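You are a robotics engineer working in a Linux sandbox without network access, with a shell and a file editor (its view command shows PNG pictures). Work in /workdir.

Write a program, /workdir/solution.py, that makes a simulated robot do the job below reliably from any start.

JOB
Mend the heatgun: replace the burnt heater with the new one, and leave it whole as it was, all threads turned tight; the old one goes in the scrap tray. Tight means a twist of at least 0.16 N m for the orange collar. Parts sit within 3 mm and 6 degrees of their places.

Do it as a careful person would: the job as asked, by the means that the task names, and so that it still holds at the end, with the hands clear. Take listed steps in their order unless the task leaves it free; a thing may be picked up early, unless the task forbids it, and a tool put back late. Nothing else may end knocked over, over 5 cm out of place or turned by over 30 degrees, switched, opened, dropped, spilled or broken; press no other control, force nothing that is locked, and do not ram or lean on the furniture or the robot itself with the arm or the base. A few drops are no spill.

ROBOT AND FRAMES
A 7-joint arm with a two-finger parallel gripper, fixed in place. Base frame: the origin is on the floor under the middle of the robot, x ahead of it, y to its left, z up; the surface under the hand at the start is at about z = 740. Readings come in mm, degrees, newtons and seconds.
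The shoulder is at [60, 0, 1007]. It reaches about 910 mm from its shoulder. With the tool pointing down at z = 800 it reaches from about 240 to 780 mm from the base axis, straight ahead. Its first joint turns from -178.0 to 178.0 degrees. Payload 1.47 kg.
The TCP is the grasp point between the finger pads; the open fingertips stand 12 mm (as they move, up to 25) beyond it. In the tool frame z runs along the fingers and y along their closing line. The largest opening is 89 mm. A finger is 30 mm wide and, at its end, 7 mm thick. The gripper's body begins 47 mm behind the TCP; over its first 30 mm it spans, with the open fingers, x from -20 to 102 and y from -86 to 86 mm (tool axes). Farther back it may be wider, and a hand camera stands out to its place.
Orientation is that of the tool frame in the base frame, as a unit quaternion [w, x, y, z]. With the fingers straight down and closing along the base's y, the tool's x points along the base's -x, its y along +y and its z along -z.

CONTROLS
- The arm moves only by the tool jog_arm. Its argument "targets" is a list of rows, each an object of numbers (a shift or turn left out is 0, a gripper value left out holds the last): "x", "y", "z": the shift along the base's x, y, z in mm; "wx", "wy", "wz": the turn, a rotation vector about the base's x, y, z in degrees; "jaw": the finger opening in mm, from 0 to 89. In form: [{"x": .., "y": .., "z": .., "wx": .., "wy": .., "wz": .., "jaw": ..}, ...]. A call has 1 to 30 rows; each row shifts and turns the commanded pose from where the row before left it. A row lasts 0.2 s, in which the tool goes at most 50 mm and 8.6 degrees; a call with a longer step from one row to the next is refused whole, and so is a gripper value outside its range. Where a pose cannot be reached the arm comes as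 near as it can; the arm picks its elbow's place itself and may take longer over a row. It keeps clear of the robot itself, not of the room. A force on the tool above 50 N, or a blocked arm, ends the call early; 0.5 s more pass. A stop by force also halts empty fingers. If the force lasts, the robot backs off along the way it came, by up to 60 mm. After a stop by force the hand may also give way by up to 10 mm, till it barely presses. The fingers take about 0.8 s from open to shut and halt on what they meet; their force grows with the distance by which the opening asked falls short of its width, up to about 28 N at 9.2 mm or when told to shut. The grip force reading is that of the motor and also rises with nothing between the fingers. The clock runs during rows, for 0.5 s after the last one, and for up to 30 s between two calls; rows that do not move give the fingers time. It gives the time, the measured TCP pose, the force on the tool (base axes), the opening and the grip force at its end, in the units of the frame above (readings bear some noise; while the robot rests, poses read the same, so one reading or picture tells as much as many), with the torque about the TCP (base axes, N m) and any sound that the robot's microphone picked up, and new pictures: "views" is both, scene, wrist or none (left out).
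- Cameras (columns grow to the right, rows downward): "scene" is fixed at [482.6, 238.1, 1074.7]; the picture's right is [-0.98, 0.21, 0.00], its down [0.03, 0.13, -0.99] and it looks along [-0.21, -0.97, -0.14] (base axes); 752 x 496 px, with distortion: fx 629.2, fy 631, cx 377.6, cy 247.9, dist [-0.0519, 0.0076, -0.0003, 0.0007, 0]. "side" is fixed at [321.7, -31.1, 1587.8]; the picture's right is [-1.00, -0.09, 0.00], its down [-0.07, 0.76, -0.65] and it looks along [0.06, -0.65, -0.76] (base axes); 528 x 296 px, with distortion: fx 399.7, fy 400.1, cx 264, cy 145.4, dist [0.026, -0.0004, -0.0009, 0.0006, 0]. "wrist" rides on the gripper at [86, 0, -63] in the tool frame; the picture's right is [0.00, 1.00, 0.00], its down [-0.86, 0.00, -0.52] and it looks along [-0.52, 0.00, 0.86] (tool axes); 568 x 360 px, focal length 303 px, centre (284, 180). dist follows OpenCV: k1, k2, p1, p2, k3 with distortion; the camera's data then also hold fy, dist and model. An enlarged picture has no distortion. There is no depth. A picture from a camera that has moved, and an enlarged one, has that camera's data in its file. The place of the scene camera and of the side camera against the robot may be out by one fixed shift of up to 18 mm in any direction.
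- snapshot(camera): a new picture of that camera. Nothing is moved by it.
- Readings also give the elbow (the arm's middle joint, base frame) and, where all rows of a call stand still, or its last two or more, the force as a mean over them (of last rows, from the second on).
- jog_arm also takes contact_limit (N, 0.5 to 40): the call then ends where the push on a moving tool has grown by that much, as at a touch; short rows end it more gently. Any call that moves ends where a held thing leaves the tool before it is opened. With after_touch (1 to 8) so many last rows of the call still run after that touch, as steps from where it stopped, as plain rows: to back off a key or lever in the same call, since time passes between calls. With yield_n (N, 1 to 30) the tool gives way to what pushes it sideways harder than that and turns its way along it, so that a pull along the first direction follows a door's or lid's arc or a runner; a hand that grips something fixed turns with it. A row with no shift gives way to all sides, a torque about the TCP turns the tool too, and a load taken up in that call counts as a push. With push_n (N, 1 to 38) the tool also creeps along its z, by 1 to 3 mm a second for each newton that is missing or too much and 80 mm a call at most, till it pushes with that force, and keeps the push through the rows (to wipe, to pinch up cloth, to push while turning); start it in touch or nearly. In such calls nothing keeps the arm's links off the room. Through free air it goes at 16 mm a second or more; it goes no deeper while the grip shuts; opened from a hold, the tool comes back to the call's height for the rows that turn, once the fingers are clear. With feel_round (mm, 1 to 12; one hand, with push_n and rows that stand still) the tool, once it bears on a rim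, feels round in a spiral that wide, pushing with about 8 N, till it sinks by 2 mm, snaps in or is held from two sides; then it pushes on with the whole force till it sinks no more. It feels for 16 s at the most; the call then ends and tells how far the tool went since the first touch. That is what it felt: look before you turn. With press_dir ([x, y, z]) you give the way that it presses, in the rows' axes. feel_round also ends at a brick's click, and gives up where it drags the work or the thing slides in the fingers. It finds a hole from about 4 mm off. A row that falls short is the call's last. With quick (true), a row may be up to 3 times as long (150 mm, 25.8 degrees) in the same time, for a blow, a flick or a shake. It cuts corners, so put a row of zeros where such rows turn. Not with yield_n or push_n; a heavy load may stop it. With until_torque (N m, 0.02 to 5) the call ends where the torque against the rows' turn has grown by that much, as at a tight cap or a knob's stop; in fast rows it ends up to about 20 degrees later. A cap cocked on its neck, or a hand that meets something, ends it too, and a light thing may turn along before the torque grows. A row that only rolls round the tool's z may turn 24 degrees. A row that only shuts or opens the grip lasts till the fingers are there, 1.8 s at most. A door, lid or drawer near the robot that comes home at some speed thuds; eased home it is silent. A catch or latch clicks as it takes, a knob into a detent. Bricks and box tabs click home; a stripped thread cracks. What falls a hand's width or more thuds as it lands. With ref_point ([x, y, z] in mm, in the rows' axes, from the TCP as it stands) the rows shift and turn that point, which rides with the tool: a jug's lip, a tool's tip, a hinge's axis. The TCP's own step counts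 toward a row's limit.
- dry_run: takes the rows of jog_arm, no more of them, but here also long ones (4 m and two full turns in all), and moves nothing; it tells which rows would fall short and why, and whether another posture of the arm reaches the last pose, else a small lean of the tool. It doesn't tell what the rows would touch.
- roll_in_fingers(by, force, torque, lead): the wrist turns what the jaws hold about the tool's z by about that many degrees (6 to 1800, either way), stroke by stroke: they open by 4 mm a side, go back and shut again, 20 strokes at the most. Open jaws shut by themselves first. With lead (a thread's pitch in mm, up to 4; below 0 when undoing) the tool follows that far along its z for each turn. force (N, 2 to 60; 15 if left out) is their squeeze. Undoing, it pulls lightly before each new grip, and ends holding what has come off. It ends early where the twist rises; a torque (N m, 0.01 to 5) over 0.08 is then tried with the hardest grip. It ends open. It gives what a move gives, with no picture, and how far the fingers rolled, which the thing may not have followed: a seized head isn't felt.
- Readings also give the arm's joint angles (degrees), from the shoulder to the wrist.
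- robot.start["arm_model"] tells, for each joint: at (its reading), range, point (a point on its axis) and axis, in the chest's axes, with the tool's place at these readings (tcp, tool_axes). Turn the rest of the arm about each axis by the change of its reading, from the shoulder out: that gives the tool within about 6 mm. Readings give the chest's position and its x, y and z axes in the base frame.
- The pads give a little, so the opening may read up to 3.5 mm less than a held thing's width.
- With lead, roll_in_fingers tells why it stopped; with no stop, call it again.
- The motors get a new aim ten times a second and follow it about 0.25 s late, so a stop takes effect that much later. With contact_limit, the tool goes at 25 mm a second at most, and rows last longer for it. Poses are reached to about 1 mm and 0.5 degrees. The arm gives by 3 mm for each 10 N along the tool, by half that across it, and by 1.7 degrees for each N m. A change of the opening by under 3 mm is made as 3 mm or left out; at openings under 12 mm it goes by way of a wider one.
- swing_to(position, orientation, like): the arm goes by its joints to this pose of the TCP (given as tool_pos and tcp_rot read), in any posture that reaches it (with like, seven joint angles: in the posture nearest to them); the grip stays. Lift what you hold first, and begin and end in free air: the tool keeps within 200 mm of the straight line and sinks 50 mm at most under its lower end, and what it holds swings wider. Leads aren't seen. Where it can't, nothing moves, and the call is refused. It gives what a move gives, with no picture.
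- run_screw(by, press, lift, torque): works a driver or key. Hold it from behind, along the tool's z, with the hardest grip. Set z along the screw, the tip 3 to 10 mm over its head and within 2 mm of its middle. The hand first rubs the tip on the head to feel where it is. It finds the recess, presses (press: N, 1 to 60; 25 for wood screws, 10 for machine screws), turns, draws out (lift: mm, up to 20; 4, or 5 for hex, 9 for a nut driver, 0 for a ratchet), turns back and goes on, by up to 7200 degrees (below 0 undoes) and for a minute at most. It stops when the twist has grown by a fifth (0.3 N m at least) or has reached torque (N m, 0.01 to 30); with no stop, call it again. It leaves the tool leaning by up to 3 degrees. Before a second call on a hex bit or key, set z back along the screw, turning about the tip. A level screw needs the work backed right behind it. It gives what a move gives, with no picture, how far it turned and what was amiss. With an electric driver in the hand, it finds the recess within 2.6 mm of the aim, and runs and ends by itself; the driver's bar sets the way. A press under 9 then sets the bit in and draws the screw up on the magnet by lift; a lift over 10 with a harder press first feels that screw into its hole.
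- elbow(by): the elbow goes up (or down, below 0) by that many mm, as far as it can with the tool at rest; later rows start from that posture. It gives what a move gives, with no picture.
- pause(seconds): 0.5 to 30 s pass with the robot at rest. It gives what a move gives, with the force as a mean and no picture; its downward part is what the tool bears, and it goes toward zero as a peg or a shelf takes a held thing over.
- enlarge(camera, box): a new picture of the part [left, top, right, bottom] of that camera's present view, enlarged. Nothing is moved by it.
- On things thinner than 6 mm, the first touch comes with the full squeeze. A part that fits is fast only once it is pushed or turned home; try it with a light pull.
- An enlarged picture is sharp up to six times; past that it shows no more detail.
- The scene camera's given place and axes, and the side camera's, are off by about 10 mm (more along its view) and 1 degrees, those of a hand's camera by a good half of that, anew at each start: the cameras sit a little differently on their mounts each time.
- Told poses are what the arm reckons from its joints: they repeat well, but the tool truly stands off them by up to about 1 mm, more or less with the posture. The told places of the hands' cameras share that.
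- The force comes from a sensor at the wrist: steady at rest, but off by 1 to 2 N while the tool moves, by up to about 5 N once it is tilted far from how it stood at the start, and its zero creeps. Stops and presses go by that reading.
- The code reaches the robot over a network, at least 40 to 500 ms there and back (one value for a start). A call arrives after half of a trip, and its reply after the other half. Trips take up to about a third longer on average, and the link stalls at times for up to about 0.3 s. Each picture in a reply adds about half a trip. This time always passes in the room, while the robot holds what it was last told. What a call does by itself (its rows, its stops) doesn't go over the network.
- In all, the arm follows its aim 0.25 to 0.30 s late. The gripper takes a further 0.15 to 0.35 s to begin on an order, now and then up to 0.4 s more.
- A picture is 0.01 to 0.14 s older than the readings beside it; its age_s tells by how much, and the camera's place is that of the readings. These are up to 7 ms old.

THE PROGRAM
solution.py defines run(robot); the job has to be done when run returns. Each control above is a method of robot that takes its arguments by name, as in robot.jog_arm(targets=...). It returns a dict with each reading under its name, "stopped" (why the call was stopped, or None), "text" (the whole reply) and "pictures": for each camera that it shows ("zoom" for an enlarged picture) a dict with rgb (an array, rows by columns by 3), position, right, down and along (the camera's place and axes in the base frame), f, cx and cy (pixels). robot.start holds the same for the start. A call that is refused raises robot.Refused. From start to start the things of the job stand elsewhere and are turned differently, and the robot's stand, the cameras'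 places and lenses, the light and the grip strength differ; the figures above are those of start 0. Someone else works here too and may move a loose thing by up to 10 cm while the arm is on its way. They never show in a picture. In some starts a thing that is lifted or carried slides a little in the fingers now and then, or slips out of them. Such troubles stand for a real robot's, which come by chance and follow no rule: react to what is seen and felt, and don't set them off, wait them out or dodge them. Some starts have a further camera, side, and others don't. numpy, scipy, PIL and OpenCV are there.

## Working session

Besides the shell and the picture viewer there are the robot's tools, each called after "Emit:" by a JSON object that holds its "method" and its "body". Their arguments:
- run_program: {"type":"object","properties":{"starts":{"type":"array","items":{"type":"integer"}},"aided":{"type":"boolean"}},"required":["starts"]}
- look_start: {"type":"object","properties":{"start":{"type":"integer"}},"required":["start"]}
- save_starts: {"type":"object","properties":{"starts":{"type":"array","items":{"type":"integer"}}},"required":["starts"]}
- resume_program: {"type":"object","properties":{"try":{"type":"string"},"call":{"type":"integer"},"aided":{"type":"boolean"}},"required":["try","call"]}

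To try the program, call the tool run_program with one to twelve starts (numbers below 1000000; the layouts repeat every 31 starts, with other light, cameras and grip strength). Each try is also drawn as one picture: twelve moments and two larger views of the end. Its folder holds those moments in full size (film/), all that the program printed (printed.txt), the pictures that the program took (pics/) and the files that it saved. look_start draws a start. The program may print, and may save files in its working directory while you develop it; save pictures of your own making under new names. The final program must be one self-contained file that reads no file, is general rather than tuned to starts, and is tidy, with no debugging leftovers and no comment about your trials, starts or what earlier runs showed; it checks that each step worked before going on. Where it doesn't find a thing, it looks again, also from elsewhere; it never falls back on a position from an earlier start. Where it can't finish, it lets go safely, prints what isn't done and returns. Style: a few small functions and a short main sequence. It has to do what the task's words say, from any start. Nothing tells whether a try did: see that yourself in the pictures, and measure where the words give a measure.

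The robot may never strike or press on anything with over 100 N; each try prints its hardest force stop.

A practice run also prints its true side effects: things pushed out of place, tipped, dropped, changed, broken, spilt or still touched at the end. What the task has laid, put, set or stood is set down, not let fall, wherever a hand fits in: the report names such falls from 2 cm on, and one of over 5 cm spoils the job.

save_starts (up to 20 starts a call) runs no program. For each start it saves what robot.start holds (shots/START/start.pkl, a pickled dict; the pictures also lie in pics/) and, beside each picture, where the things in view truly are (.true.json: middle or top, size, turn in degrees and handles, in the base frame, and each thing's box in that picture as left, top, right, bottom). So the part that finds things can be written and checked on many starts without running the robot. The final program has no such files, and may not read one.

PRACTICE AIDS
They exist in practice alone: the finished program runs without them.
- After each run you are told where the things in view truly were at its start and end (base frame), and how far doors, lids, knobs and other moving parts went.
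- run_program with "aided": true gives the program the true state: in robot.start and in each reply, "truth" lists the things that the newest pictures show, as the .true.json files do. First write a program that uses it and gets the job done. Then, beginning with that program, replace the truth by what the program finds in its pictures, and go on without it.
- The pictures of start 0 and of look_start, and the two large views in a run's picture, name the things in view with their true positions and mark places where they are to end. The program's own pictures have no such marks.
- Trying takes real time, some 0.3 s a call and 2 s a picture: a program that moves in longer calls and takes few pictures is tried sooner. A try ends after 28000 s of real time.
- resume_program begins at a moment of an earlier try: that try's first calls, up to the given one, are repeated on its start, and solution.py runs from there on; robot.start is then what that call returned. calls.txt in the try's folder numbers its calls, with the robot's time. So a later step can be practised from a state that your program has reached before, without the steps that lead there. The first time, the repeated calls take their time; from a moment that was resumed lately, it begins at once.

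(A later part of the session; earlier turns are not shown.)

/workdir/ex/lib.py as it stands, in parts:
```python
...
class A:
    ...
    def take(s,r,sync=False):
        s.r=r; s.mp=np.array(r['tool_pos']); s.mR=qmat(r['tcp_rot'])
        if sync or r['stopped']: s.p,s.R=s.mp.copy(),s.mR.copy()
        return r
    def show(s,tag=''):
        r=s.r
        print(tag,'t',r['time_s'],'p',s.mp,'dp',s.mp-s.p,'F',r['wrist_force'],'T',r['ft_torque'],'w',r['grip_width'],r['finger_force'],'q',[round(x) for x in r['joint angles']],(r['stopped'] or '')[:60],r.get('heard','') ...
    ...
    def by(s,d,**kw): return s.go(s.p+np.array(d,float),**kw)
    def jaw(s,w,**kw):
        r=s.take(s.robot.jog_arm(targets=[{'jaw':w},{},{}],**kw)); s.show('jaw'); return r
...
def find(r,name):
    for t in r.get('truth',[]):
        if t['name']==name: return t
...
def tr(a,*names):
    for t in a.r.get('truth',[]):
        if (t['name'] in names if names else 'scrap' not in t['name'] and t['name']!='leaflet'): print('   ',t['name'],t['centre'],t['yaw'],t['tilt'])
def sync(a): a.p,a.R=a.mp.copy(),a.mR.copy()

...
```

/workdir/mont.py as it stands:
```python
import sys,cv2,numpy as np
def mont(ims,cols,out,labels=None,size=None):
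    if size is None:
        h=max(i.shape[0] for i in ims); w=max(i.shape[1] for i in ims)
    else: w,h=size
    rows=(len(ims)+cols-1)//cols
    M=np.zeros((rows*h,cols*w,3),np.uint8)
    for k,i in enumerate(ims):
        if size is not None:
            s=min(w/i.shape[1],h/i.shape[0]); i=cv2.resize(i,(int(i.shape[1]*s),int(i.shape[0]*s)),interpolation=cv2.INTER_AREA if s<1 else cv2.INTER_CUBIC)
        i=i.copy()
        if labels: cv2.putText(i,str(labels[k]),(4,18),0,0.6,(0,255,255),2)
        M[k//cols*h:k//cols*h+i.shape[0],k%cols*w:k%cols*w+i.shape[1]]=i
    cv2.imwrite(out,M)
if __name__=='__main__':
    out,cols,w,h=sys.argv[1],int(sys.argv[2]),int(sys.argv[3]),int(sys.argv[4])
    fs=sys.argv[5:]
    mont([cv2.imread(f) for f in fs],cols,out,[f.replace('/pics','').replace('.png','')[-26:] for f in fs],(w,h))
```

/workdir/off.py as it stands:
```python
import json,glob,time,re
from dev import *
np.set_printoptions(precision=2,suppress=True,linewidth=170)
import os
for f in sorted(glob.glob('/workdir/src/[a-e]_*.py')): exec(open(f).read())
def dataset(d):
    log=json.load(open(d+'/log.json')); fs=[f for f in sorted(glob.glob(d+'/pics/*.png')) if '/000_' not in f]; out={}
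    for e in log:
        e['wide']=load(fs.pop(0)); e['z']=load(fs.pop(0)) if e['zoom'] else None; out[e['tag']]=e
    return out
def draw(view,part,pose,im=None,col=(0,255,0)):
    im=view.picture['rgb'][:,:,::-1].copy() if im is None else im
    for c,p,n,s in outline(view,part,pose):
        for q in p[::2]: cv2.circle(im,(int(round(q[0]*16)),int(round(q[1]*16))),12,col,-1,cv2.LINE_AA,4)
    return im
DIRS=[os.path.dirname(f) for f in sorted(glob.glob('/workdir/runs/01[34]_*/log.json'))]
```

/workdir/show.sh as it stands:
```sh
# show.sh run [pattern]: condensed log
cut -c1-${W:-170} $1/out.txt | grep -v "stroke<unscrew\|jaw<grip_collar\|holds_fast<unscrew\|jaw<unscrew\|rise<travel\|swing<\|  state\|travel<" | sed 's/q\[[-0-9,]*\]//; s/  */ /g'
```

View /workdir/runs/017_start2/film.png

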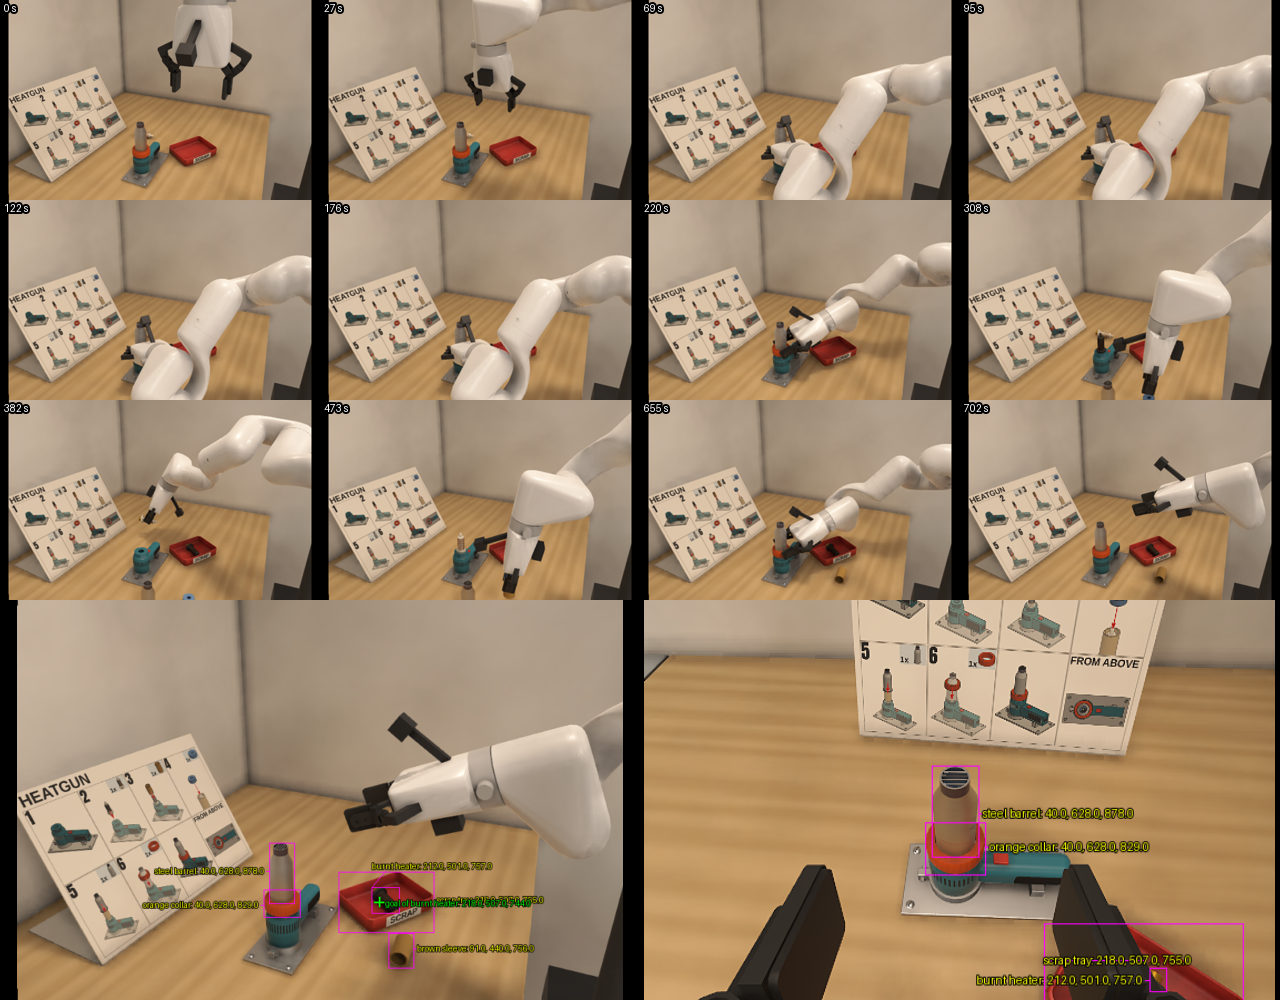

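```bash
cd /workdir && cat ex/lib.py ex/fr.py ex/brk.py; cat t11.py; grep -A12 "#169 " runs/017_start1/out.txt | cut -c1-220; sed -n '160,175p' runs/017_start1/calls.txt | cut -c1-200
```

```text
import numpy as np, cv2
from scipy.spatial.transform import Rotation as Rot
np.set_printoptions(precision=2,suppress=True,linewidth=160)
def rz(a): return Rot.from_euler('z',a,degrees=True).as_matrix()
def aim(head,tilt=0.,roll=0.):
    """tool leaning toward heading by tilt, camera on the far/upper side"""
    return rz(head)@Rot.from_euler('y',-tilt,degrees=True).as_matrix()@np.diag([1.,-1,-1])@rz(roll)
def qmat(q): return Rot.from_quat([q[1],q[2],q[3],q[0]]).as_matrix()
def matq(R):
    q=Rot.from_matrix(R).as_quat(); return [float(q[3]),float(q[0]),float(q[1]),float(q[2])]
class A:
    def __init__(s,robot):
        s.robot=robot; s.take(robot.start,True)
    def take(s,r,sync=False):
        s.r=r; s.mp=np.array(r['tool_pos']); s.mR=qmat(r['tcp_rot'])
        if sync or r['stopped']: s.p,s.R=s.mp.copy(),s.mR.copy()
        return r
    def show(s,tag=''):
        r=s.r
        print(tag,'t',r['time_s'],'p',s.mp,'dp',s.mp-s.p,'F',r['wrist_force'],'T',r['ft_torque'],'w',r['grip_width'],r['finger_force'],'q',[round(x) for x in r['joint angles']],(r['stopped'] or '')[:60],r.get('heard',''))
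    def rows(s,p,R,v=40,w=8):
        d=p-s.p; rv=Rot.from_matrix(R@s.R.T).as_rotvec(degrees=True)
        n=max(1,int(np.ceil(max(np.linalg.norm(d)/v,np.linalg.norm(rv)/w))))
        c=np.round(np.outer(np.arange(n+1)/n,np.r_[d,rv]),1)
        return [dict(zip(('x','y','z','wx','wy','wz'),map(float,np.round(x,1)))) for x in np.diff(c,axis=0)]
    def go(s,p=None,R=None,v=40,w=8,tag='go',jaw=None,still=0,**kw):
        p=s.p if p is None else np.array(p,float); R=s.R if R is None else R
        rows=s.rows(p,R,v,w)+[{} for _ in range(still)]
        if jaw is not None: rows[0]['jaw']=jaw
        s.p,s.R=p,R
        for i in range(0,len(rows),30):
            r=s.take(s.robot.jog_arm(targets=rows[i:i+30],**kw))
            if r['stopped']: break
        s.show(tag); return r
    def by(s,d,**kw): return s.go(s.p+np.array(d,float),**kw)
    def jaw(s,w,**kw):
        r=s.take(s.robot.jog_arm(targets=[{'jaw':w},{},{}],**kw)); s.show('jaw'); return r
    def swing(s,p,R,like=None):
        kw={} if like is None else {'like':[float(x) for x in like]}
        r=s.take(s.robot.swing_to(position=[float(x) for x in p],orientation=matq(R),**kw))
        if not r['stopped']: s.p,s.R=np.array(p,float),R
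        s.show('swing'); return r
    def zoom(s,P,half,cam='wrist'):
        c=s.robot.snapshot(camera=cam)['pictures'][cam]
        d=np.array(P)-c['position']; z=d@c['along']; u=c['cx']+c['f']*(d@c['right'])/z; v=c['cy']+c['f']*(d@c['down'])/z
        h=half*c['f']/z; H,W=c['rgb'].shape[:2]
        box=[int(max(0,u-h*W/H)),int(max(0,v-h)),int(min(W,u+h*W/H)),int(min(H,v+h))]
        return s.robot.enlarge(camera=cam,box=box)
def find(r,name):
    for t in r.get('truth',[]):
        if t['name']==name: return t
def stroke(a,g,by,dz=0,w=7.5,tag='stroke',**kw):
    n=int(np.ceil(abs(by)/w)); rows=[]; p=a.p.copy()
    for i in range(n):
        p2=g+rz(by*(i+1)/n)@(a.p-g)+[0,0,dz*(i+1)/n]; d=np.round(p2-p,1); p=p+d
        rows.append(dict(x=float(d[0]),y=float(d[1]),z=float(d[2]),wz=by/n))
    a.p=p; a.R=rz(by)@a.R
    r=a.take(a.robot.jog_arm(targets=rows,**kw)); a.show(tag); return r
def tr(a,*names):
    for t in a.r.get('truth',[]):
        if (t['name'] in names if names else 'scrap' not in t['name'] and t['name']!='leaflet'): print('   ',t['name'],t['centre'],t['yaw'],t['tilt'])
def sync(a): a.p,a.R=a.mp.copy(),a.mR.copy()

def extra(r): print('   EXTRA',{k:v for k,v in r.items() if k not in ('text','time_s','tool_pos','tcp_rot','wrist_force','ft_torque','grip_width','finger_force','joint angles','elbow',"joints allow a turn about the tool's z of",'chest position','chest axes','truth','pictures')})

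def run(robot):
    np.set_printoptions(precision=1,suppress=True)
    def P(r): print(r['time_s'],r['tool_pos'],r['wrist_force'],r['grip_width'],r['stopped'],[l for l in r['text'].split('\n') if 'feel' in l or 'went' in l or 'sank' in l])
    for i in range(3):
        r=robot.jog_arm(targets=[{}]*10,push_n=8,feel_round=3,press_dir=[0,0,-1]); P(r)
        if r['tool_pos'][2]<896: break
    print(r['text'][:900])
    P(robot.jog_arm(targets=[{'jaw':54},{},{}]))
    P(robot.jog_arm(targets=[{'z':10}]*5))

class _J: pass
def run(robot):
    np.set_printoptions(precision=1,suppress=True)
    arm=Arm.__new__(Arm); arm.robot=robot; arm.shoulder=np.array([60,0,1007.]); arm.read(robot.start); arm.p,arm.R=arm.tcp,arm.axes
    job=_J(); job.arm=arm; job.gun=np.array([90.85,628.1,828])
    turn=wrap(heading_of(arm.R[:,1])+90-arm.bearing(job.gun))
    arm.jaw(74); turn=stroke(job,turn,-20); arm.jaw(0); t0=arm.torque[2]; out=[]
    for i in range(16):
        turn=stroke(job,turn,turn+.7); out.append('%.2f'%(arm.torque[2]-t0))
    a=arm.torque[2]; arm.jaw(74); print(' '.join(out),'| rel',a-arm.torque[2],'drift',arm.torque[2]-t0)
from t10 import *
def H(rf,rc,top,z1=16): return OLD._replace(bands=[(0,10,8.5,'brass'),(10,z1,rf,'black'),(z1,top,rc,'black'),(top,75,3.7,'black')])
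for c,st,old in (((-.7,17,28.5),(15.3,14.8),H(15,10,62.5)),((0,17,28.5),(15.2,14.5),H(15.2,9.8,62.5)),((-1,17.5,28.4),(15.2,15),H(15,10,63.5))):
    print(c,st,old.bands); trial(COLLAR._replace(bands=[(*c,'orange')]),STACK._replace(bands=[(50,61,st[0],'blue'),(0,50,st[1],'brown')]),old)
   #169 294s scrap_old_heater<run p[ 381.  -581.3  885.2] F[ 1.3 -2.4  0.5] Tz0.00 w22.1 q[-60,34,-2,86,1,49,-1]   
   #170 296s rise<travel p[ 378.2 -574.8  893.9] F[ 0.5 -1.4 -1.6] Tz-0.02 w22.1 q[-59,36,-2,81,2,57,-1] STOP stopped in row 5: the arm was blocked; the commanded pose is  
TROUBLE Trouble the arm did not get where it was sent
160 285.7 s jog_arm
161 287.6 s jog_arm
162 287.7 s enlarge
163 288.7 s jog_arm
164 289.5 s jog_arm
165 290.4 s jog_arm
166 291.2 s jog_arm
167 292.0 s jog_arm
168 292.9 s jog_arm
169 293.7 s jog_arm
170 295.9 s jog_arm
```

```bash
cd /workdir && cat > ex/p1.py <<'EOF'
def run(robot):
    a=A(robot); a.show('start')
    for i in range(14):
        r=a.by([0,0,3],v=1.5,views='wrist',tag='pull')
        t=find(r,'burnt heater'); print('      ',t and (t['centre'],t['tilt']))
        if r.get('heard') or r['stopped']: break
    sync(a)
    r=a.by([0,0,20],v=2,views='wrist',contact_limit=10);t=find(r,'burnt heater'); print('      ',t and (t['centre'],t['tilt']))
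EOF
cat ex/lib.py ex/p1.py > solution.py
```

```text
(no output)
```

Emit:
{"method": "resume_program", "body": {"try": "017_start1", "call": 161, "aided": true}}

```text
start 1: the program ran to its end; ended at 307 s after 15 calls; force stops 0; side effects: gun burnt is still touched; picture: runs/022_start1/film.png
truly, at the start (base frame, mm): steel barrel middle [380.0, -578.0, 878.0], turned -135.0 degrees; heater middle [260.0, -794.0, 753.0], turned 26.0 degrees; orange collar middle [380.0, -578.0, 829.0], turned -135.0 degrees; gun scrap top [168.0, -625.0, 744.0], turned -144.0 degrees
truly, at the end (base frame, mm): brown sleeve middle [509.0, -487.0, 765.0], turned -121.0 degrees; blue spacer middle [508.0, -487.0, 795.0], turned -122.0 degrees; steel barrel middle [472.0, -384.0, 790.0], turned -113.0 degrees; heater middle [260.0, -794.0, 753.0], turned 26.0 degrees; orange collar middle [471.0, -384.0, 749.0], turned -34.0 degrees; burnt heater middle [380.0, -578.0, 899.0], turned -135.0 degrees; gun scrap top [168.0, -625.0, 744.0], turned -144.0 degrees; leaflet middle [601.0, -681.0, 873.0], turned -152.0 degrees; scrap tray middle [168.0, -625.0, 755.0], turned -144.0 degrees
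 -0.1 -6. ] F [1.4, -2.7, -10.8] T [-0.12, -0.07, 0.01] w 22.1 27.7 q [-60, 35, -2, 88, 1, 47, -1]  
       ([380.0, -578.0, 856.0], 0)
pull t 290.8 p [ 379.8 -577.6  868.2] dp [ 0.  -0.1 -9. ] F [2.6, -4.8, -14.9] T [-0.2, -0.09, 0.0] w 22.1 28.1 q [-60, 35, -2, 88, 1, 47, -1]  
       ([380.0, -578.0, 856.0], 0)
pull t 291.9 p [ 379.8 -577.5  868.3] dp [  0.    0.  -11.9] F [3.6, -6.5, -18.7] T [-0.3, -0.14, 0.01] w 22.1 27.8 q [-60, 35, -2, 88, 1, 47, -1]  
       ([380.0, -578.0, 856.0], 0)
pull t 293.8 p [ 379.6 -578.9  886.2] dp [-0.2 -1.4  3. ] F [0.4, -0.7, 6.0] T [0.01, -0.06, 0.03] w 22.1 27.4 q [-60, 34, -2, 87, 1, 49, -1]  
       ([380.0, -578.0, 856.0], 1)
pull t 294.9 p [ 379.6 -578.9  886.2] dp [-0.2 -1.4  0. ] F [1.9, -2.8, 2.0] T [-0.09, -0.08, 0.01] w 22.1 27.4 q [-60, 34, -2, 87, 1, 49, -1]  
       ([380.0, -578.0, 856.0], 1)
pull t 295.9 p [ 379.6 -578.8  886.2] dp [-0.2 -1.3 -3. ] F [2.7, -4.5, -2.1] T [-0.22, -0.18, 0.02] w 22.1 28.4 q [-60, 34, -2, 87, 1, 49, -1]  
       ([380.0, -578.0, 856.0], 1)
pull t 297.0 p [ 379.5 -578.1  886.3] dp [-0.3 -0.6 -5.9] F [3.2, -5.6, -5.4] T [-0.27, -0.19, 0.0] w 22.1 27.9 q [-60, 34, -2, 87, 1, 49, -1]  
       ([380.0, -578.0, 856.0], 2)
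pull t 298.1 p [ 379.  -577.6  886.5] dp [-0.8 -0.1 -8.7] F [3.9, -5.5, -8.4] T [-0.27, -0.18, 0.0] w 22.1 27.9 q [-60, 34, -2, 87, 1, 49, -1]  
       ([379.0, -577.0, 856.0], 3)
pull t 299.2 p [ 378.7 -576.6  886.4] dp [ -1.1   0.9 -11.8] F [4.4, -6.8, -12.2] T [-0.29, -0.22, 0.01] w 22.1 27.9 q [-60, 33, -2, 87, 1, 49, -1]  
       ([379.0, -576.0, 857.0], 4)
pull t 300.3 p [ 378.6 -576.4  886.5] dp [ -1.2   1.1 -14.7] F [4.7, -6.1, -15.1] T [-0.27, -0.19, -0.01] w 22.1 27.8 q [-60, 34, -2, 87, 1, 50, -1]  
       ([379.0, -576.0, 857.0], 5)
pull t 301.4 p [ 378.4 -576.1  886.6] dp [ -1.4   1.4 -17.6] F [5.3, -7.4, -18.4] T [-0.28, -0.25, 0.0] w 22.1 27.9 q [-60, 34, -2, 87, 1, 50, -1]  
       ([379.0, -576.0, 857.0], 5)
pull t 302.4 p [ 378.5 -576.   887.1] dp [ -1.3   1.5 -20.1] F [5.1, -7.4, -20.6] T [-0.28, -0.21, 0.0] w 22.1 28.0 q [-60, 34, -2, 86, 1, 50, -1]  
       ([379.0, -576.0, 857.0], 6)
pull t 303.5 p [ 378.3 -575.5  887.6] dp [ -1.5   2.  -22.6] F [5.7, -8.4, -23.9] T [-0.34, -0.2, -0.01] w 22.1 27.8 q [-60, 33, -2, 86, 1, 50, -1]  
       ([378.0, -575.0, 857.0], 7)
go t 307.1 p [ 379.3 -577.8  929.7] dp [ 1.  -2.3 22.1] F [0.0, 0.0, -0.1] T [0.0, 0.0, 0.0] w 22.1 28.3 q [-60, 32, -2, 83, 1, 56, -1]  pop
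       ([380.0, -578.0, 899.0], 9)
```

```bash
cd /workdir && for s in 2 3 4 5; do echo == $s; W=150 sh show.sh runs/017_start$s | sed -n '/STEP put the sleeve/,/STEP tighten/p' | grep "lower<\|check_hold\|STEP" | cut -c1-130 | head -24; done
```

```text
== 2
STEP put the sleeve and the spacer back call 239 t 450.9
 fit025 #256 check_hold sleeve with the spacer s0.36 foot[ 39.9 631.2 894.1] moved[ -0.2 3.4 -21.1] turn3.7 ERR [-51. 189.5 163. ]
 #258 485s lower<feel_down p[ 39.8 629.9 916.6] F[ 0.3 -0.1 -0.2] Tz0.03 w31.6 
 #259 488s lower<feel_down p[ 40.1 629.6 905. ] F[ 0.2 -0.3 0.3] Tz0.02 w31.6 STOP stopped in row 8: the force on the tool c
STEP put the barrel back call 260 t 489.3
 fit028 #280 check_hold barrel with the collar s0.58 foot[ 39.7 627.4 912.8] moved[-0.4 0.1 -2.4] turn0.5 ERR [-0.4 -0. -2.2] tilt
 #285 530s lower<feel_down p[ 40.4 627.8 906.2] F[ 0.1 0. -0.9] Tz0.03 w37.6 
 #286 533s lower<feel_down p[ 40.3 628.1 893.4] F[0.2 0.2 0.2] Tz0.03 w37.6 STOP stopped in row 8: the force on the tool chang
STEP tighten the collar call 287 t 534.8
== 3
STEP put the sleeve and the spacer back call 269 t 446.1
 fit029 #289 check_hold sleeve with the spacer s0.39 foot[507.6 451.1 914.7] moved[-0.1 -0.1 -0.5] turn0.4 ERR [-0.5 -1.1 -0.3] ti
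 #294 480s lower<feel_down p[508.5 451.5 930.4] F[ 0.3 -0.2 -0.4] Tz0.00 w30.7 STOP stopped in row 10: the force on the tool
 #297 483s lower<feel_down p[509.5 452.3 927.7] F[ 0.3 -0.2 -1.1] Tz0.01 w30.7 STOP stopped in row 3: the force on the tool 
 #302 488s lower<feel_down p[508.2 450.5 897.6] F[0.6 0.9 1.1] Tz0.00 w30.7 
 #303 491s lower<feel_down p[508.2 450.6 887.2] F[0.9 0.3 0.9] Tz0.02 w30.7 STOP stopped in row 8: the force on the tool cha
STEP put the barrel back call 304 t 492.3
 fit032 #321 check_hold barrel with the collar s0.54 foot[507.7 450.9 912.1] moved[-0.3 -0.2 -2.9] turn0.1 ERR [-0.3 -0.4 -2.9] ti
 #323 520s lower<feel_down p[508.8 451.5 945.3] F[ 0.1 -0.2 -1.2] Tz0.00 w37.5 STOP stopped in row 10: the force on the tool c
 #327 524s lower<feel_down p[509.7 452.4 946.8] F[ 0.8 0. -0.5] Tz0.01 w37.5 STOP stopped in row 3: the force on the tool ch
 #332 530s lower<feel_down p[507.3 450.3 905.9] F[ 0.3 0. -0.8] Tz0.00 w37.5 
 #333 533s lower<feel_down p[507.6 450.6 893.8] F[0.2 0.2 0.5] Tz-0.01 w37.5 STOP stopped in row 8: the force on the tool chan
STEP tighten the collar call 334 t 534.2
== 4
STEP put the sleeve and the spacer back call 262 t 489.1
 fit028 #279 check_hold sleeve with the spacer s0.40 foot[ 678.8 -140.1 914.4] moved[-0.3 0.2 -0.3] turn0.4 ERR [-0.3 -0.1 0.4] ti
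 #284 526s lower<feel_down p[ 680. -140.6 928.6] F[ 0.8 -0.6 -0.2] Tz0.01 w30.4 STOP stopped in row 10: the force on the t
 #289 531s lower<feel_down p[ 680.7 -141.2 928. ] F[ 0.8 -0.6 -0.1] Tz0.00 w30.4 STOP stopped in row 3: the force on the to
 #292 536s lower<feel_down p[ 679.4 -140.5 895.1] F[ 0.9 -0.3 -0.1] Tz-0.01 w30.4 
 #293 538s lower<feel_down p[ 679.4 -140.6 885.9] F[ 0.5 -0.3 0.3] Tz0.00 w30.4 STOP stopped in row 8: the force on the too
STEP put the barrel back call 294 t 540.2
 fit032 #313 check_hold barrel with the collar s0.53 foot[ 678.1 -140.3 912.1] moved[-1.2 0.8 -2.9] turn0.3 ERR [ 0.9 -0.2 -2.9] t
 #318 579s lower<feel_down p[ 680.8 -141.2 906.7] F[ 0.8 -0.3 -0.6] Tz0.00 w37.2 
 #319 581s lower<feel_down p[ 680.7 -141.1 896. ] F[ 0.7 -0.5 -0.2] Tz0.00 w37.2 STOP stopped in row 8: the force on the too
STEP tighten the collar call 320 t 583.2
== 5
STEP put the sleeve and the spacer back call 253 t 407.3
 fit027 #270 check_hold sleeve with the spacer s0.52 foot[ 91.2 628.5 915.5] moved[-0. 0.1 0.1] turn0.3 ERR [ 1.1 -0.6 -0.5] tilt 
 #272 433s lower<feel_down p[ 91. 628.2 928.3] F[ 0.1 -0.1 -1.7] Tz-0.01 w30.8 STOP stopped in row 10: the force on the tool c
 #276 438s lower<feel_down p[ 90.6 629.1 895.4] F[-0.1 -0.2 -0.6] Tz-0.02 w30.8 
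 #277 440s lower<feel_down p[ 90.7 629. 885.4] F[0.4 0. 0.1] Tz0.00 w30.8 STOP stopped in row 7: the force on the tool chang
STEP put the barrel back call 278 t 441.7
 fit030 #295 check_hold barrel with the collar s0.59 foot[ 91.3 627.5 912.3] moved[ 0.1 -0.8 -2.9] turn0.0 ERR [ 0.2 -0.8 -2.7] ti
 #297 468s lower<feel_down p[ 90.9 629.1 943.8] F[-0.2 0.2 -0.1] Tz-0.02 w37.6 STOP stopped in row 10: the force on the to
 #302 472s lower<feel_down p[ 90.7 630.8 943.4] F[ 0.3 0.1 -0.6] Tz0.00 w37.6 STOP stopped in row 3: the force on the tool
 #306 476s lower<feel_down p[ 90.5 628.3 943.6] F[ 0. 0.1 -1.3] Tz-0.02 w37.6 STOP stopped in row 3: the force on the too
 #311 480s lower<feel_down p[ 89.5 629.3 943.1] F[ 0.1 -0.1 0.1] Tz-0.01 w37.6 STOP stopped in row 3: the force on the too
 #315 483s lower<feel_down p[ 92.1 629.3 942.7] F[ 0.1 -0.3 -0.2] Tz-0.02 w37.6 STOP stopped in row 3: the force on the too
 #320 489s lower<feel_down p[ 90.9 631.6 909. ] F[-0.1 0.5 -0.1] Tz-0.02 w37.6 STOP stopped in row 8: the force on the tool
 #324 492s lower<feel_down p[ 91. 631.9 908.7] F[0.1 0.3 0. ] Tz-0.02 w37.6 STOP stopped in row 2: the force on the tool ch
 #329 497s lower<feel_down p[ 91.3 633.1 908.3] F[-0.3 -0.1 0.2] Tz-0.02 w37.6 STOP stopped in row 2: the force on the tool
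 #334 501s lower<feel_down p[ 91. 630.3 909.8] F[-0.1 -0.1 0.1] Tz-0.03 w37.6 STOP stopped in row 2: the force on the tool
 #339 506s lower<feel_down p[ 89. 631.6 909.7] F[ 1.2 -0.7 -0.4] Tz-0.01 w37.6 STOP stopped in row 2: the force on the tool
 #343 510s lower<feel_down p[ 92.4 631.4 908.7] F[-0.7 0.3 -1.3] Tz-0.02 w37.6 STOP stopped in row 2: the force on the tool
 #348 514s lower<feel_down p[ 90.2 634.3 907.8] F[ 0.2 -1.9 1.1] Tz-0.02 w37.6 
 #349 515s lower<feel_down p[ 90.1 634.3 907.7] F[ 0.2 -0.4 -0.1] Tz-0.01 w37.6 STOP stopped in row 3: the force on the tool
 #354 520s lower<feel_down p[ 90.2 628.8 908.5] F[ 0.4 0. -0.7] Tz-0.01 w37.6 STOP stopped in row 1: the force on the tool
 #358 525s lower<feel_down p[ 89.4 634.2 910.2] F[ 1.3 -0.8 -0.8] Tz0.00 w37.6 STOP stopped in row 2: the force on the tool 
 #363 530s lower<feel_down p[ 92.3 629.4 905.1] F[-0.2 -0.2 -1. ] Tz-0.02 w37.6 
 #364 532s lower<feel_down p[ 92.2 629.2 893.1] F[-0.3 -0.1 0.1] Tz-0.01 w37.6 STOP stopped in row 8: the force on the tool
```

```bash
cd /workdir && cat t9.py t10.py | cut -c1-220; python3 mont.py v/m1.png 3 568 360 runs/017_start3/fit011.jpg runs/017_start3/fit012.jpg runs/017_start3/fit014.jpg runs/017_start3/fit015.jpg runs/017_start3/fit026.jpg runs/017_start2/fit025.jpg
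```

```text
from off import *
import pickle
def views(d):
    S=pickle.load(open(d+'/sight.pkl','rb')); pics=[load(f) for f in sorted(glob.glob(d+'/pics/*zoom.png'))]
    wood=wood_colour(load(sorted(glob.glob(d+'/pics/0*wrist.png'))[1])['rgb'])
    out=[]
    for meta,seen,h in S:
        p=min(pics,key=lambda p:np.abs(np.array(p['position'])-meta['position']).sum()+abs(p['f']-meta['f'])+abs(p['cx']-meta['cx']))
        out.append((View(p,wood,np.zeros(6)),seen,h))
    return out
def solve(S,x0=None):
    def misses(x):
        errors=[x[:3]/20,x[3:6]/2]
        for view,seen,h in S:
            view.remount(x[:6]); e=(at(x[6:],h)-view.eye)@view.axes-seen; errors.append(e-0.8*unit(seen)*(e@unit(seen)))
        return np.concatenate(errors)
    v,s,h=S[0]; g=v.eye+v.axes@s
    return least_squares(misses,np.r_[np.zeros(6),g[:2]],loss='soft_l1',f_scale=.5).x
if __name__=='__main__':
  for d in sorted(glob.glob('runs/017_*')):
    S=views(d); x=solve(S[:8]); r=[]
    for v,seen,h in S:
        v.remount(x[:6]); e=(at(x[6:],h)-v.eye)@v.axes-seen; u=unit(seen); r.append((e-u*(e@u))[1])
    print(d,x,np.array(r))
    for v,seen,h in S[8:10]:
        pose=Pose(at(x[6:],834),UP)
        def mk(q): return STACK._replace(bands=[(50+q[0],61+q[1],15.5+q[2],'blue'),(q[3],50+q[0],15.5+q[4],'brown')])
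        q=np.zeros(5)
        for reach in (1,.4):
            f=lambda q:-matcher(v,mk(q),middle(STACK,pose),reach)(pose)
            q=minimize(f,q,method='Nelder-Mead',options=dict(initial_simplex=q+reach*np.vstack([np.zeros(5),np.eye(5)]),xatol=.05,fatol=1e-3)).x
        print('   border,top,rtop,foot,rsleeve',q)
from t9 import *
import sys
D=[d for d in sorted(glob.glob('runs/017_*'))]; SS={d:views(d) for d in D}
def resight(view,part,seat,g):
    pose=Pose(at(g,seat),UP); c=middle(part,pose)
    p,s=fit(view,part,pose,[*view.axes.T[:2],2*unit(c-view.eye)])
    return (view,(middle(part,p)-view.eye)@view.axes,c[2]),s
def trial(collar,stack,old):
    R=[];M=[];Sc=[]
    for d in D:
        S=SS[d]; x=solve(S); [v.remount(x[:6]) for v,_,_ in S]
        out=[resight(v,p,seat,x[6:]) for (v,_,_),(p,seat) in zip(S,[(collar,819)]*8+[(stack,834)]*2+[(old,818)]*2)]
        S=[o[0] for o in out]; x=solve(S[:8]); r=[]
        for v,seen,h in S:
            v.remount(x[:6]); e=(at(x[6:],h)-v.eye)@v.axes-seen; u=unit(seen); r.append([(e-u*(e@u))[1],e@u])
        R.append(r); M.append(x[:6]); Sc.append([o[1] for o in out])
    R=np.array(R); print(' perp ',R[...,0].mean(0),'\n  sd  ',R[...,0].std(0),'\n along',R[...,1].mean(0),'\n score',np.mean(Sc,0),'mount',np.mean(M,0))
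if __name__=='__main__':
    st=STACK._replace(bands=[(50,61,15.3,'blue'),(0,50,15,'brown')])
    for z0,z1,r in ((0,19,28.5),(-1.5,19,28.5),(0,19,28.2),(0,17.5,28.5)):
        print(z0,z1,r); trial(COLLAR._replace(bands=[(z0,z1,r,'orange')]),st,OLD)
```

View /workdir/v/m1.png

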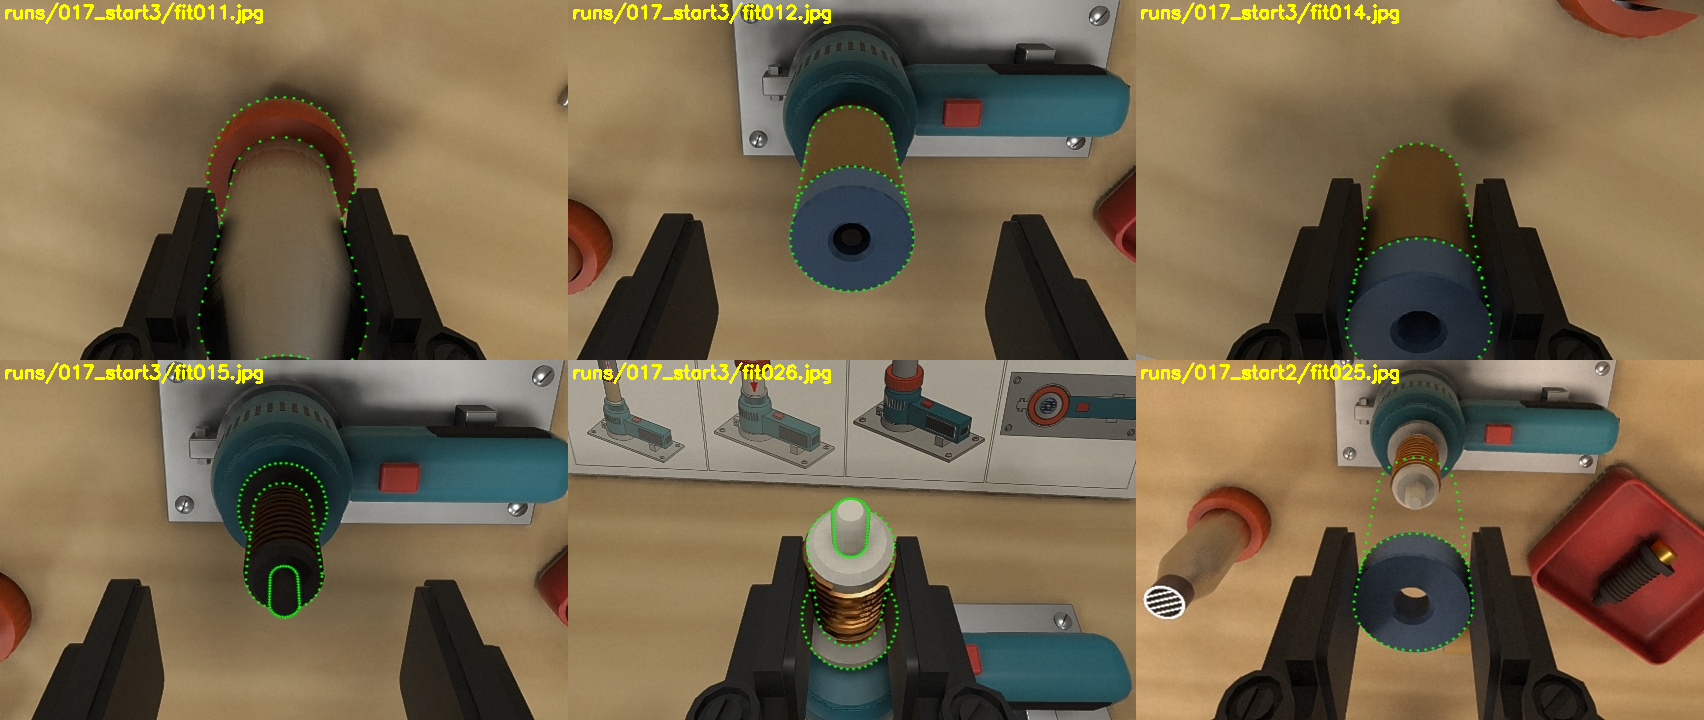

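```bash
cd /workdir && cat > ex/p2.py <<'EOF'
def run(robot):
    a=A(robot); a.show('start')
    r=a.take(robot.jog_arm(targets=[{}]*10,push_n=6,feel_round=4,press_dir=[0,0,-1],views='wrist'),True); a.show('feel'); print([l for l in r['text'].split('\n') if 'feel' in l or 'felt' in l or 'sank' in l]); tr(a,'heater','brown sleeve','blue spacer')
    a.jaw(48); r=a.by([0,0,50],v=10,views='wrist'); tr(a,'heater','brown sleeve','blue spacer')
EOF
cat ex/lib.py ex/p2.py > solution.py
```

```text
(no output)
```

Emit:
{"method": "resume_program", "body": {"try": "017_start3", "call": 294, "aided": true}}

```text
start 3: the program ran to its end; ended at 494 s after 3 calls; force stops 1, the hardest at 50 N; side effects: none; picture: runs/023_start3/film.png
truly, at the start (base frame, mm): steel barrel middle [508.0, 451.0, 878.0], turned -45.0 degrees; heater middle [819.0, 288.0, 753.0], turned 75.0 degrees; orange collar middle [508.0, 451.0, 829.0], turned -45.0 degrees; gun scrap top [613.0, 227.0, 744.0], turned -82.0 degrees
truly, at the end (base frame, mm): brown sleeve middle [507.0, 449.0, 859.0], turned -46.0 degrees; blue spacer middle [507.0, 449.0, 890.0], turned -39.0 degrees; steel barrel middle [314.0, 502.0, 790.0], turned -27.0 degrees; heater middle [507.0, 450.0, 856.0], turned -156.0 degrees; orange collar middle [313.0, 501.0, 749.0], turned 62.0 degrees; burnt heater middle [602.0, 230.0, 757.0], turned -66.0 degrees; gun scrap top [614.0, 228.0, 744.0], turned -82.0 degrees; leaflet middle [670.0, 612.0, 873.0], turned -48.0 degrees; scrap tray middle [614.0, 228.0, 755.0], turned -82.0 degrees
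start t 480.1 p [508.5 451.4 930.2] dp [0. 0. 0.] F [0.3, -0.2, -0.4] T [0.03, 0.05, 0.0] w 30.7 16.8 q [54, 27, -11, 90, 6, 54, -3] stopped in row 10: the force on the tool changed by as much  
feel t 490.3 p [506.8 448.1 886.1] dp [0. 0. 0.] F [0.0, -1.2, 1.2] T [0.1, 0.06, 0.02] w 30.7 16.3 q [53, 28, -9, 96, 7, 46, -4] stopped in row 10: it sank and bears again, or is held from  
['stopped in row 10: it sank and bears again, or is held from two sides; the commanded pose is now the measured one']
    brown sleeve [507.0, 449.0, 859.0] -46.0 1
    blue spacer [507.0, 449.0, 890.0] -39.0 1
    heater [507.0, 450.0, 856.0] -156.0 1
jaw t 492.0 p [506.8 448.1 886.1] dp [0. 0. 0.] F [0.1, -0.7, 0.3] T [0.11, 0.03, 0.01] w 48.0 0.0 q [53, 28, -9, 96, 7, 46, -4]  
go t 493.6 p [507.  448.1 936.1] dp [0.2 0.  0. ] F [-0.4, -0.7, -0.1] T [0.12, -0.05, -0.01] w 48.0 0.2 q [53, 25, -10, 92, 6, 52, -3]  
    brown sleeve [507.0, 449.0, 859.0] -46.0 1
    blue spacer [507.0, 449.0, 890.0] -39.0 1
    heater [507.0, 450.0, 856.0] -156.0 1
```

Emit:
{"method": "resume_program", "body": {"try": "017_start4", "call": 284, "aided": true}}

```text
start 4: the program ran to its end; ended at 551 s after 3 calls; force stops 0; side effects: none; picture: runs/024_start4/film.png
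truly, at the start (base frame, mm): steel barrel middle [678.0, -140.0, 878.0], turned -90.0 degrees; heater middle [769.0, -403.0, 753.0], turned 46.0 degrees; orange collar middle [678.0, -140.0, 829.0], turned -90.0 degrees; gun scrap top [553.0, -369.0, 744.0], turned -104.0 degrees
truly, at the end (base frame, mm): brown sleeve middle [677.0, -139.0, 859.0], turned -92.0 degrees; blue spacer middle [676.0, -139.0, 890.0], turned -89.0 degrees; steel barrel middle [618.0, 51.0, 790.0], turned -73.0 degrees; heater middle [677.0, -140.0, 856.0], turned 146.0 degrees; orange collar middle [619.0, 50.0, 749.0], turned -63.0 degrees; burnt heater middle [543.0, -371.0, 757.0], turned -110.0 degrees; gun scrap top [554.0, -369.0, 744.0], turned -104.0 degrees; leaflet middle [946.0, -43.0, 873.0], turned -107.0 degrees; scrap tray middle [554.0, -369.0, 755.0], turned -104.0 degrees
start t 525.8 p [ 680.2 -140.2  928.5] dp [0. 0. 0.] F [0.8, -0.6, -0.2] T [0.09, 0.11, 0.01] w 30.4 16.1 q [-5, 27, -10, 90, 5, 53, -3] stopped in row 10: the force on the tool changed by as much  
feel t 546.0 p [ 677.2 -138.7  885.3] dp [0. 0. 0.] F [-2.4, -4.4, 5.9] T [-0.12, 0.23, -0.03] w 30.4 16.7 q [-5, 29, -9, 95, 6, 46, -2]  
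[]
    brown sleeve [677.0, -139.0, 859.0] -92.0 1
    blue spacer [676.0, -139.0, 890.0] -89.0 1
    heater [677.0, -140.0, 856.0] 146.0 1
jaw t 548.6 p [ 677.2 -138.8  885.3] dp [ 0.  -0.1  0. ] F [0.7, -0.4, 0.0] T [0.05, 0.09, 0.0] w 48.0 0.0 q [-5, 29, -9, 95, 6, 46, -2]  
go t 550.5 p [ 678.  -133.8  931.1] dp [ 0.8  4.9 -4.2] F [0.7, -0.3, 0.0] T [0.04, 0.09, -0.01] w 48.0 0.0 q [-5, 26, -9, 92, 5, 53, -1]  
    brown sleeve [677.0, -139.0, 859.0] -92.0 1
    blue spacer [676.0, -139.0, 890.0] -89.0 1
    heater [677.0, -140.0, 856.0] 146.0 1
```

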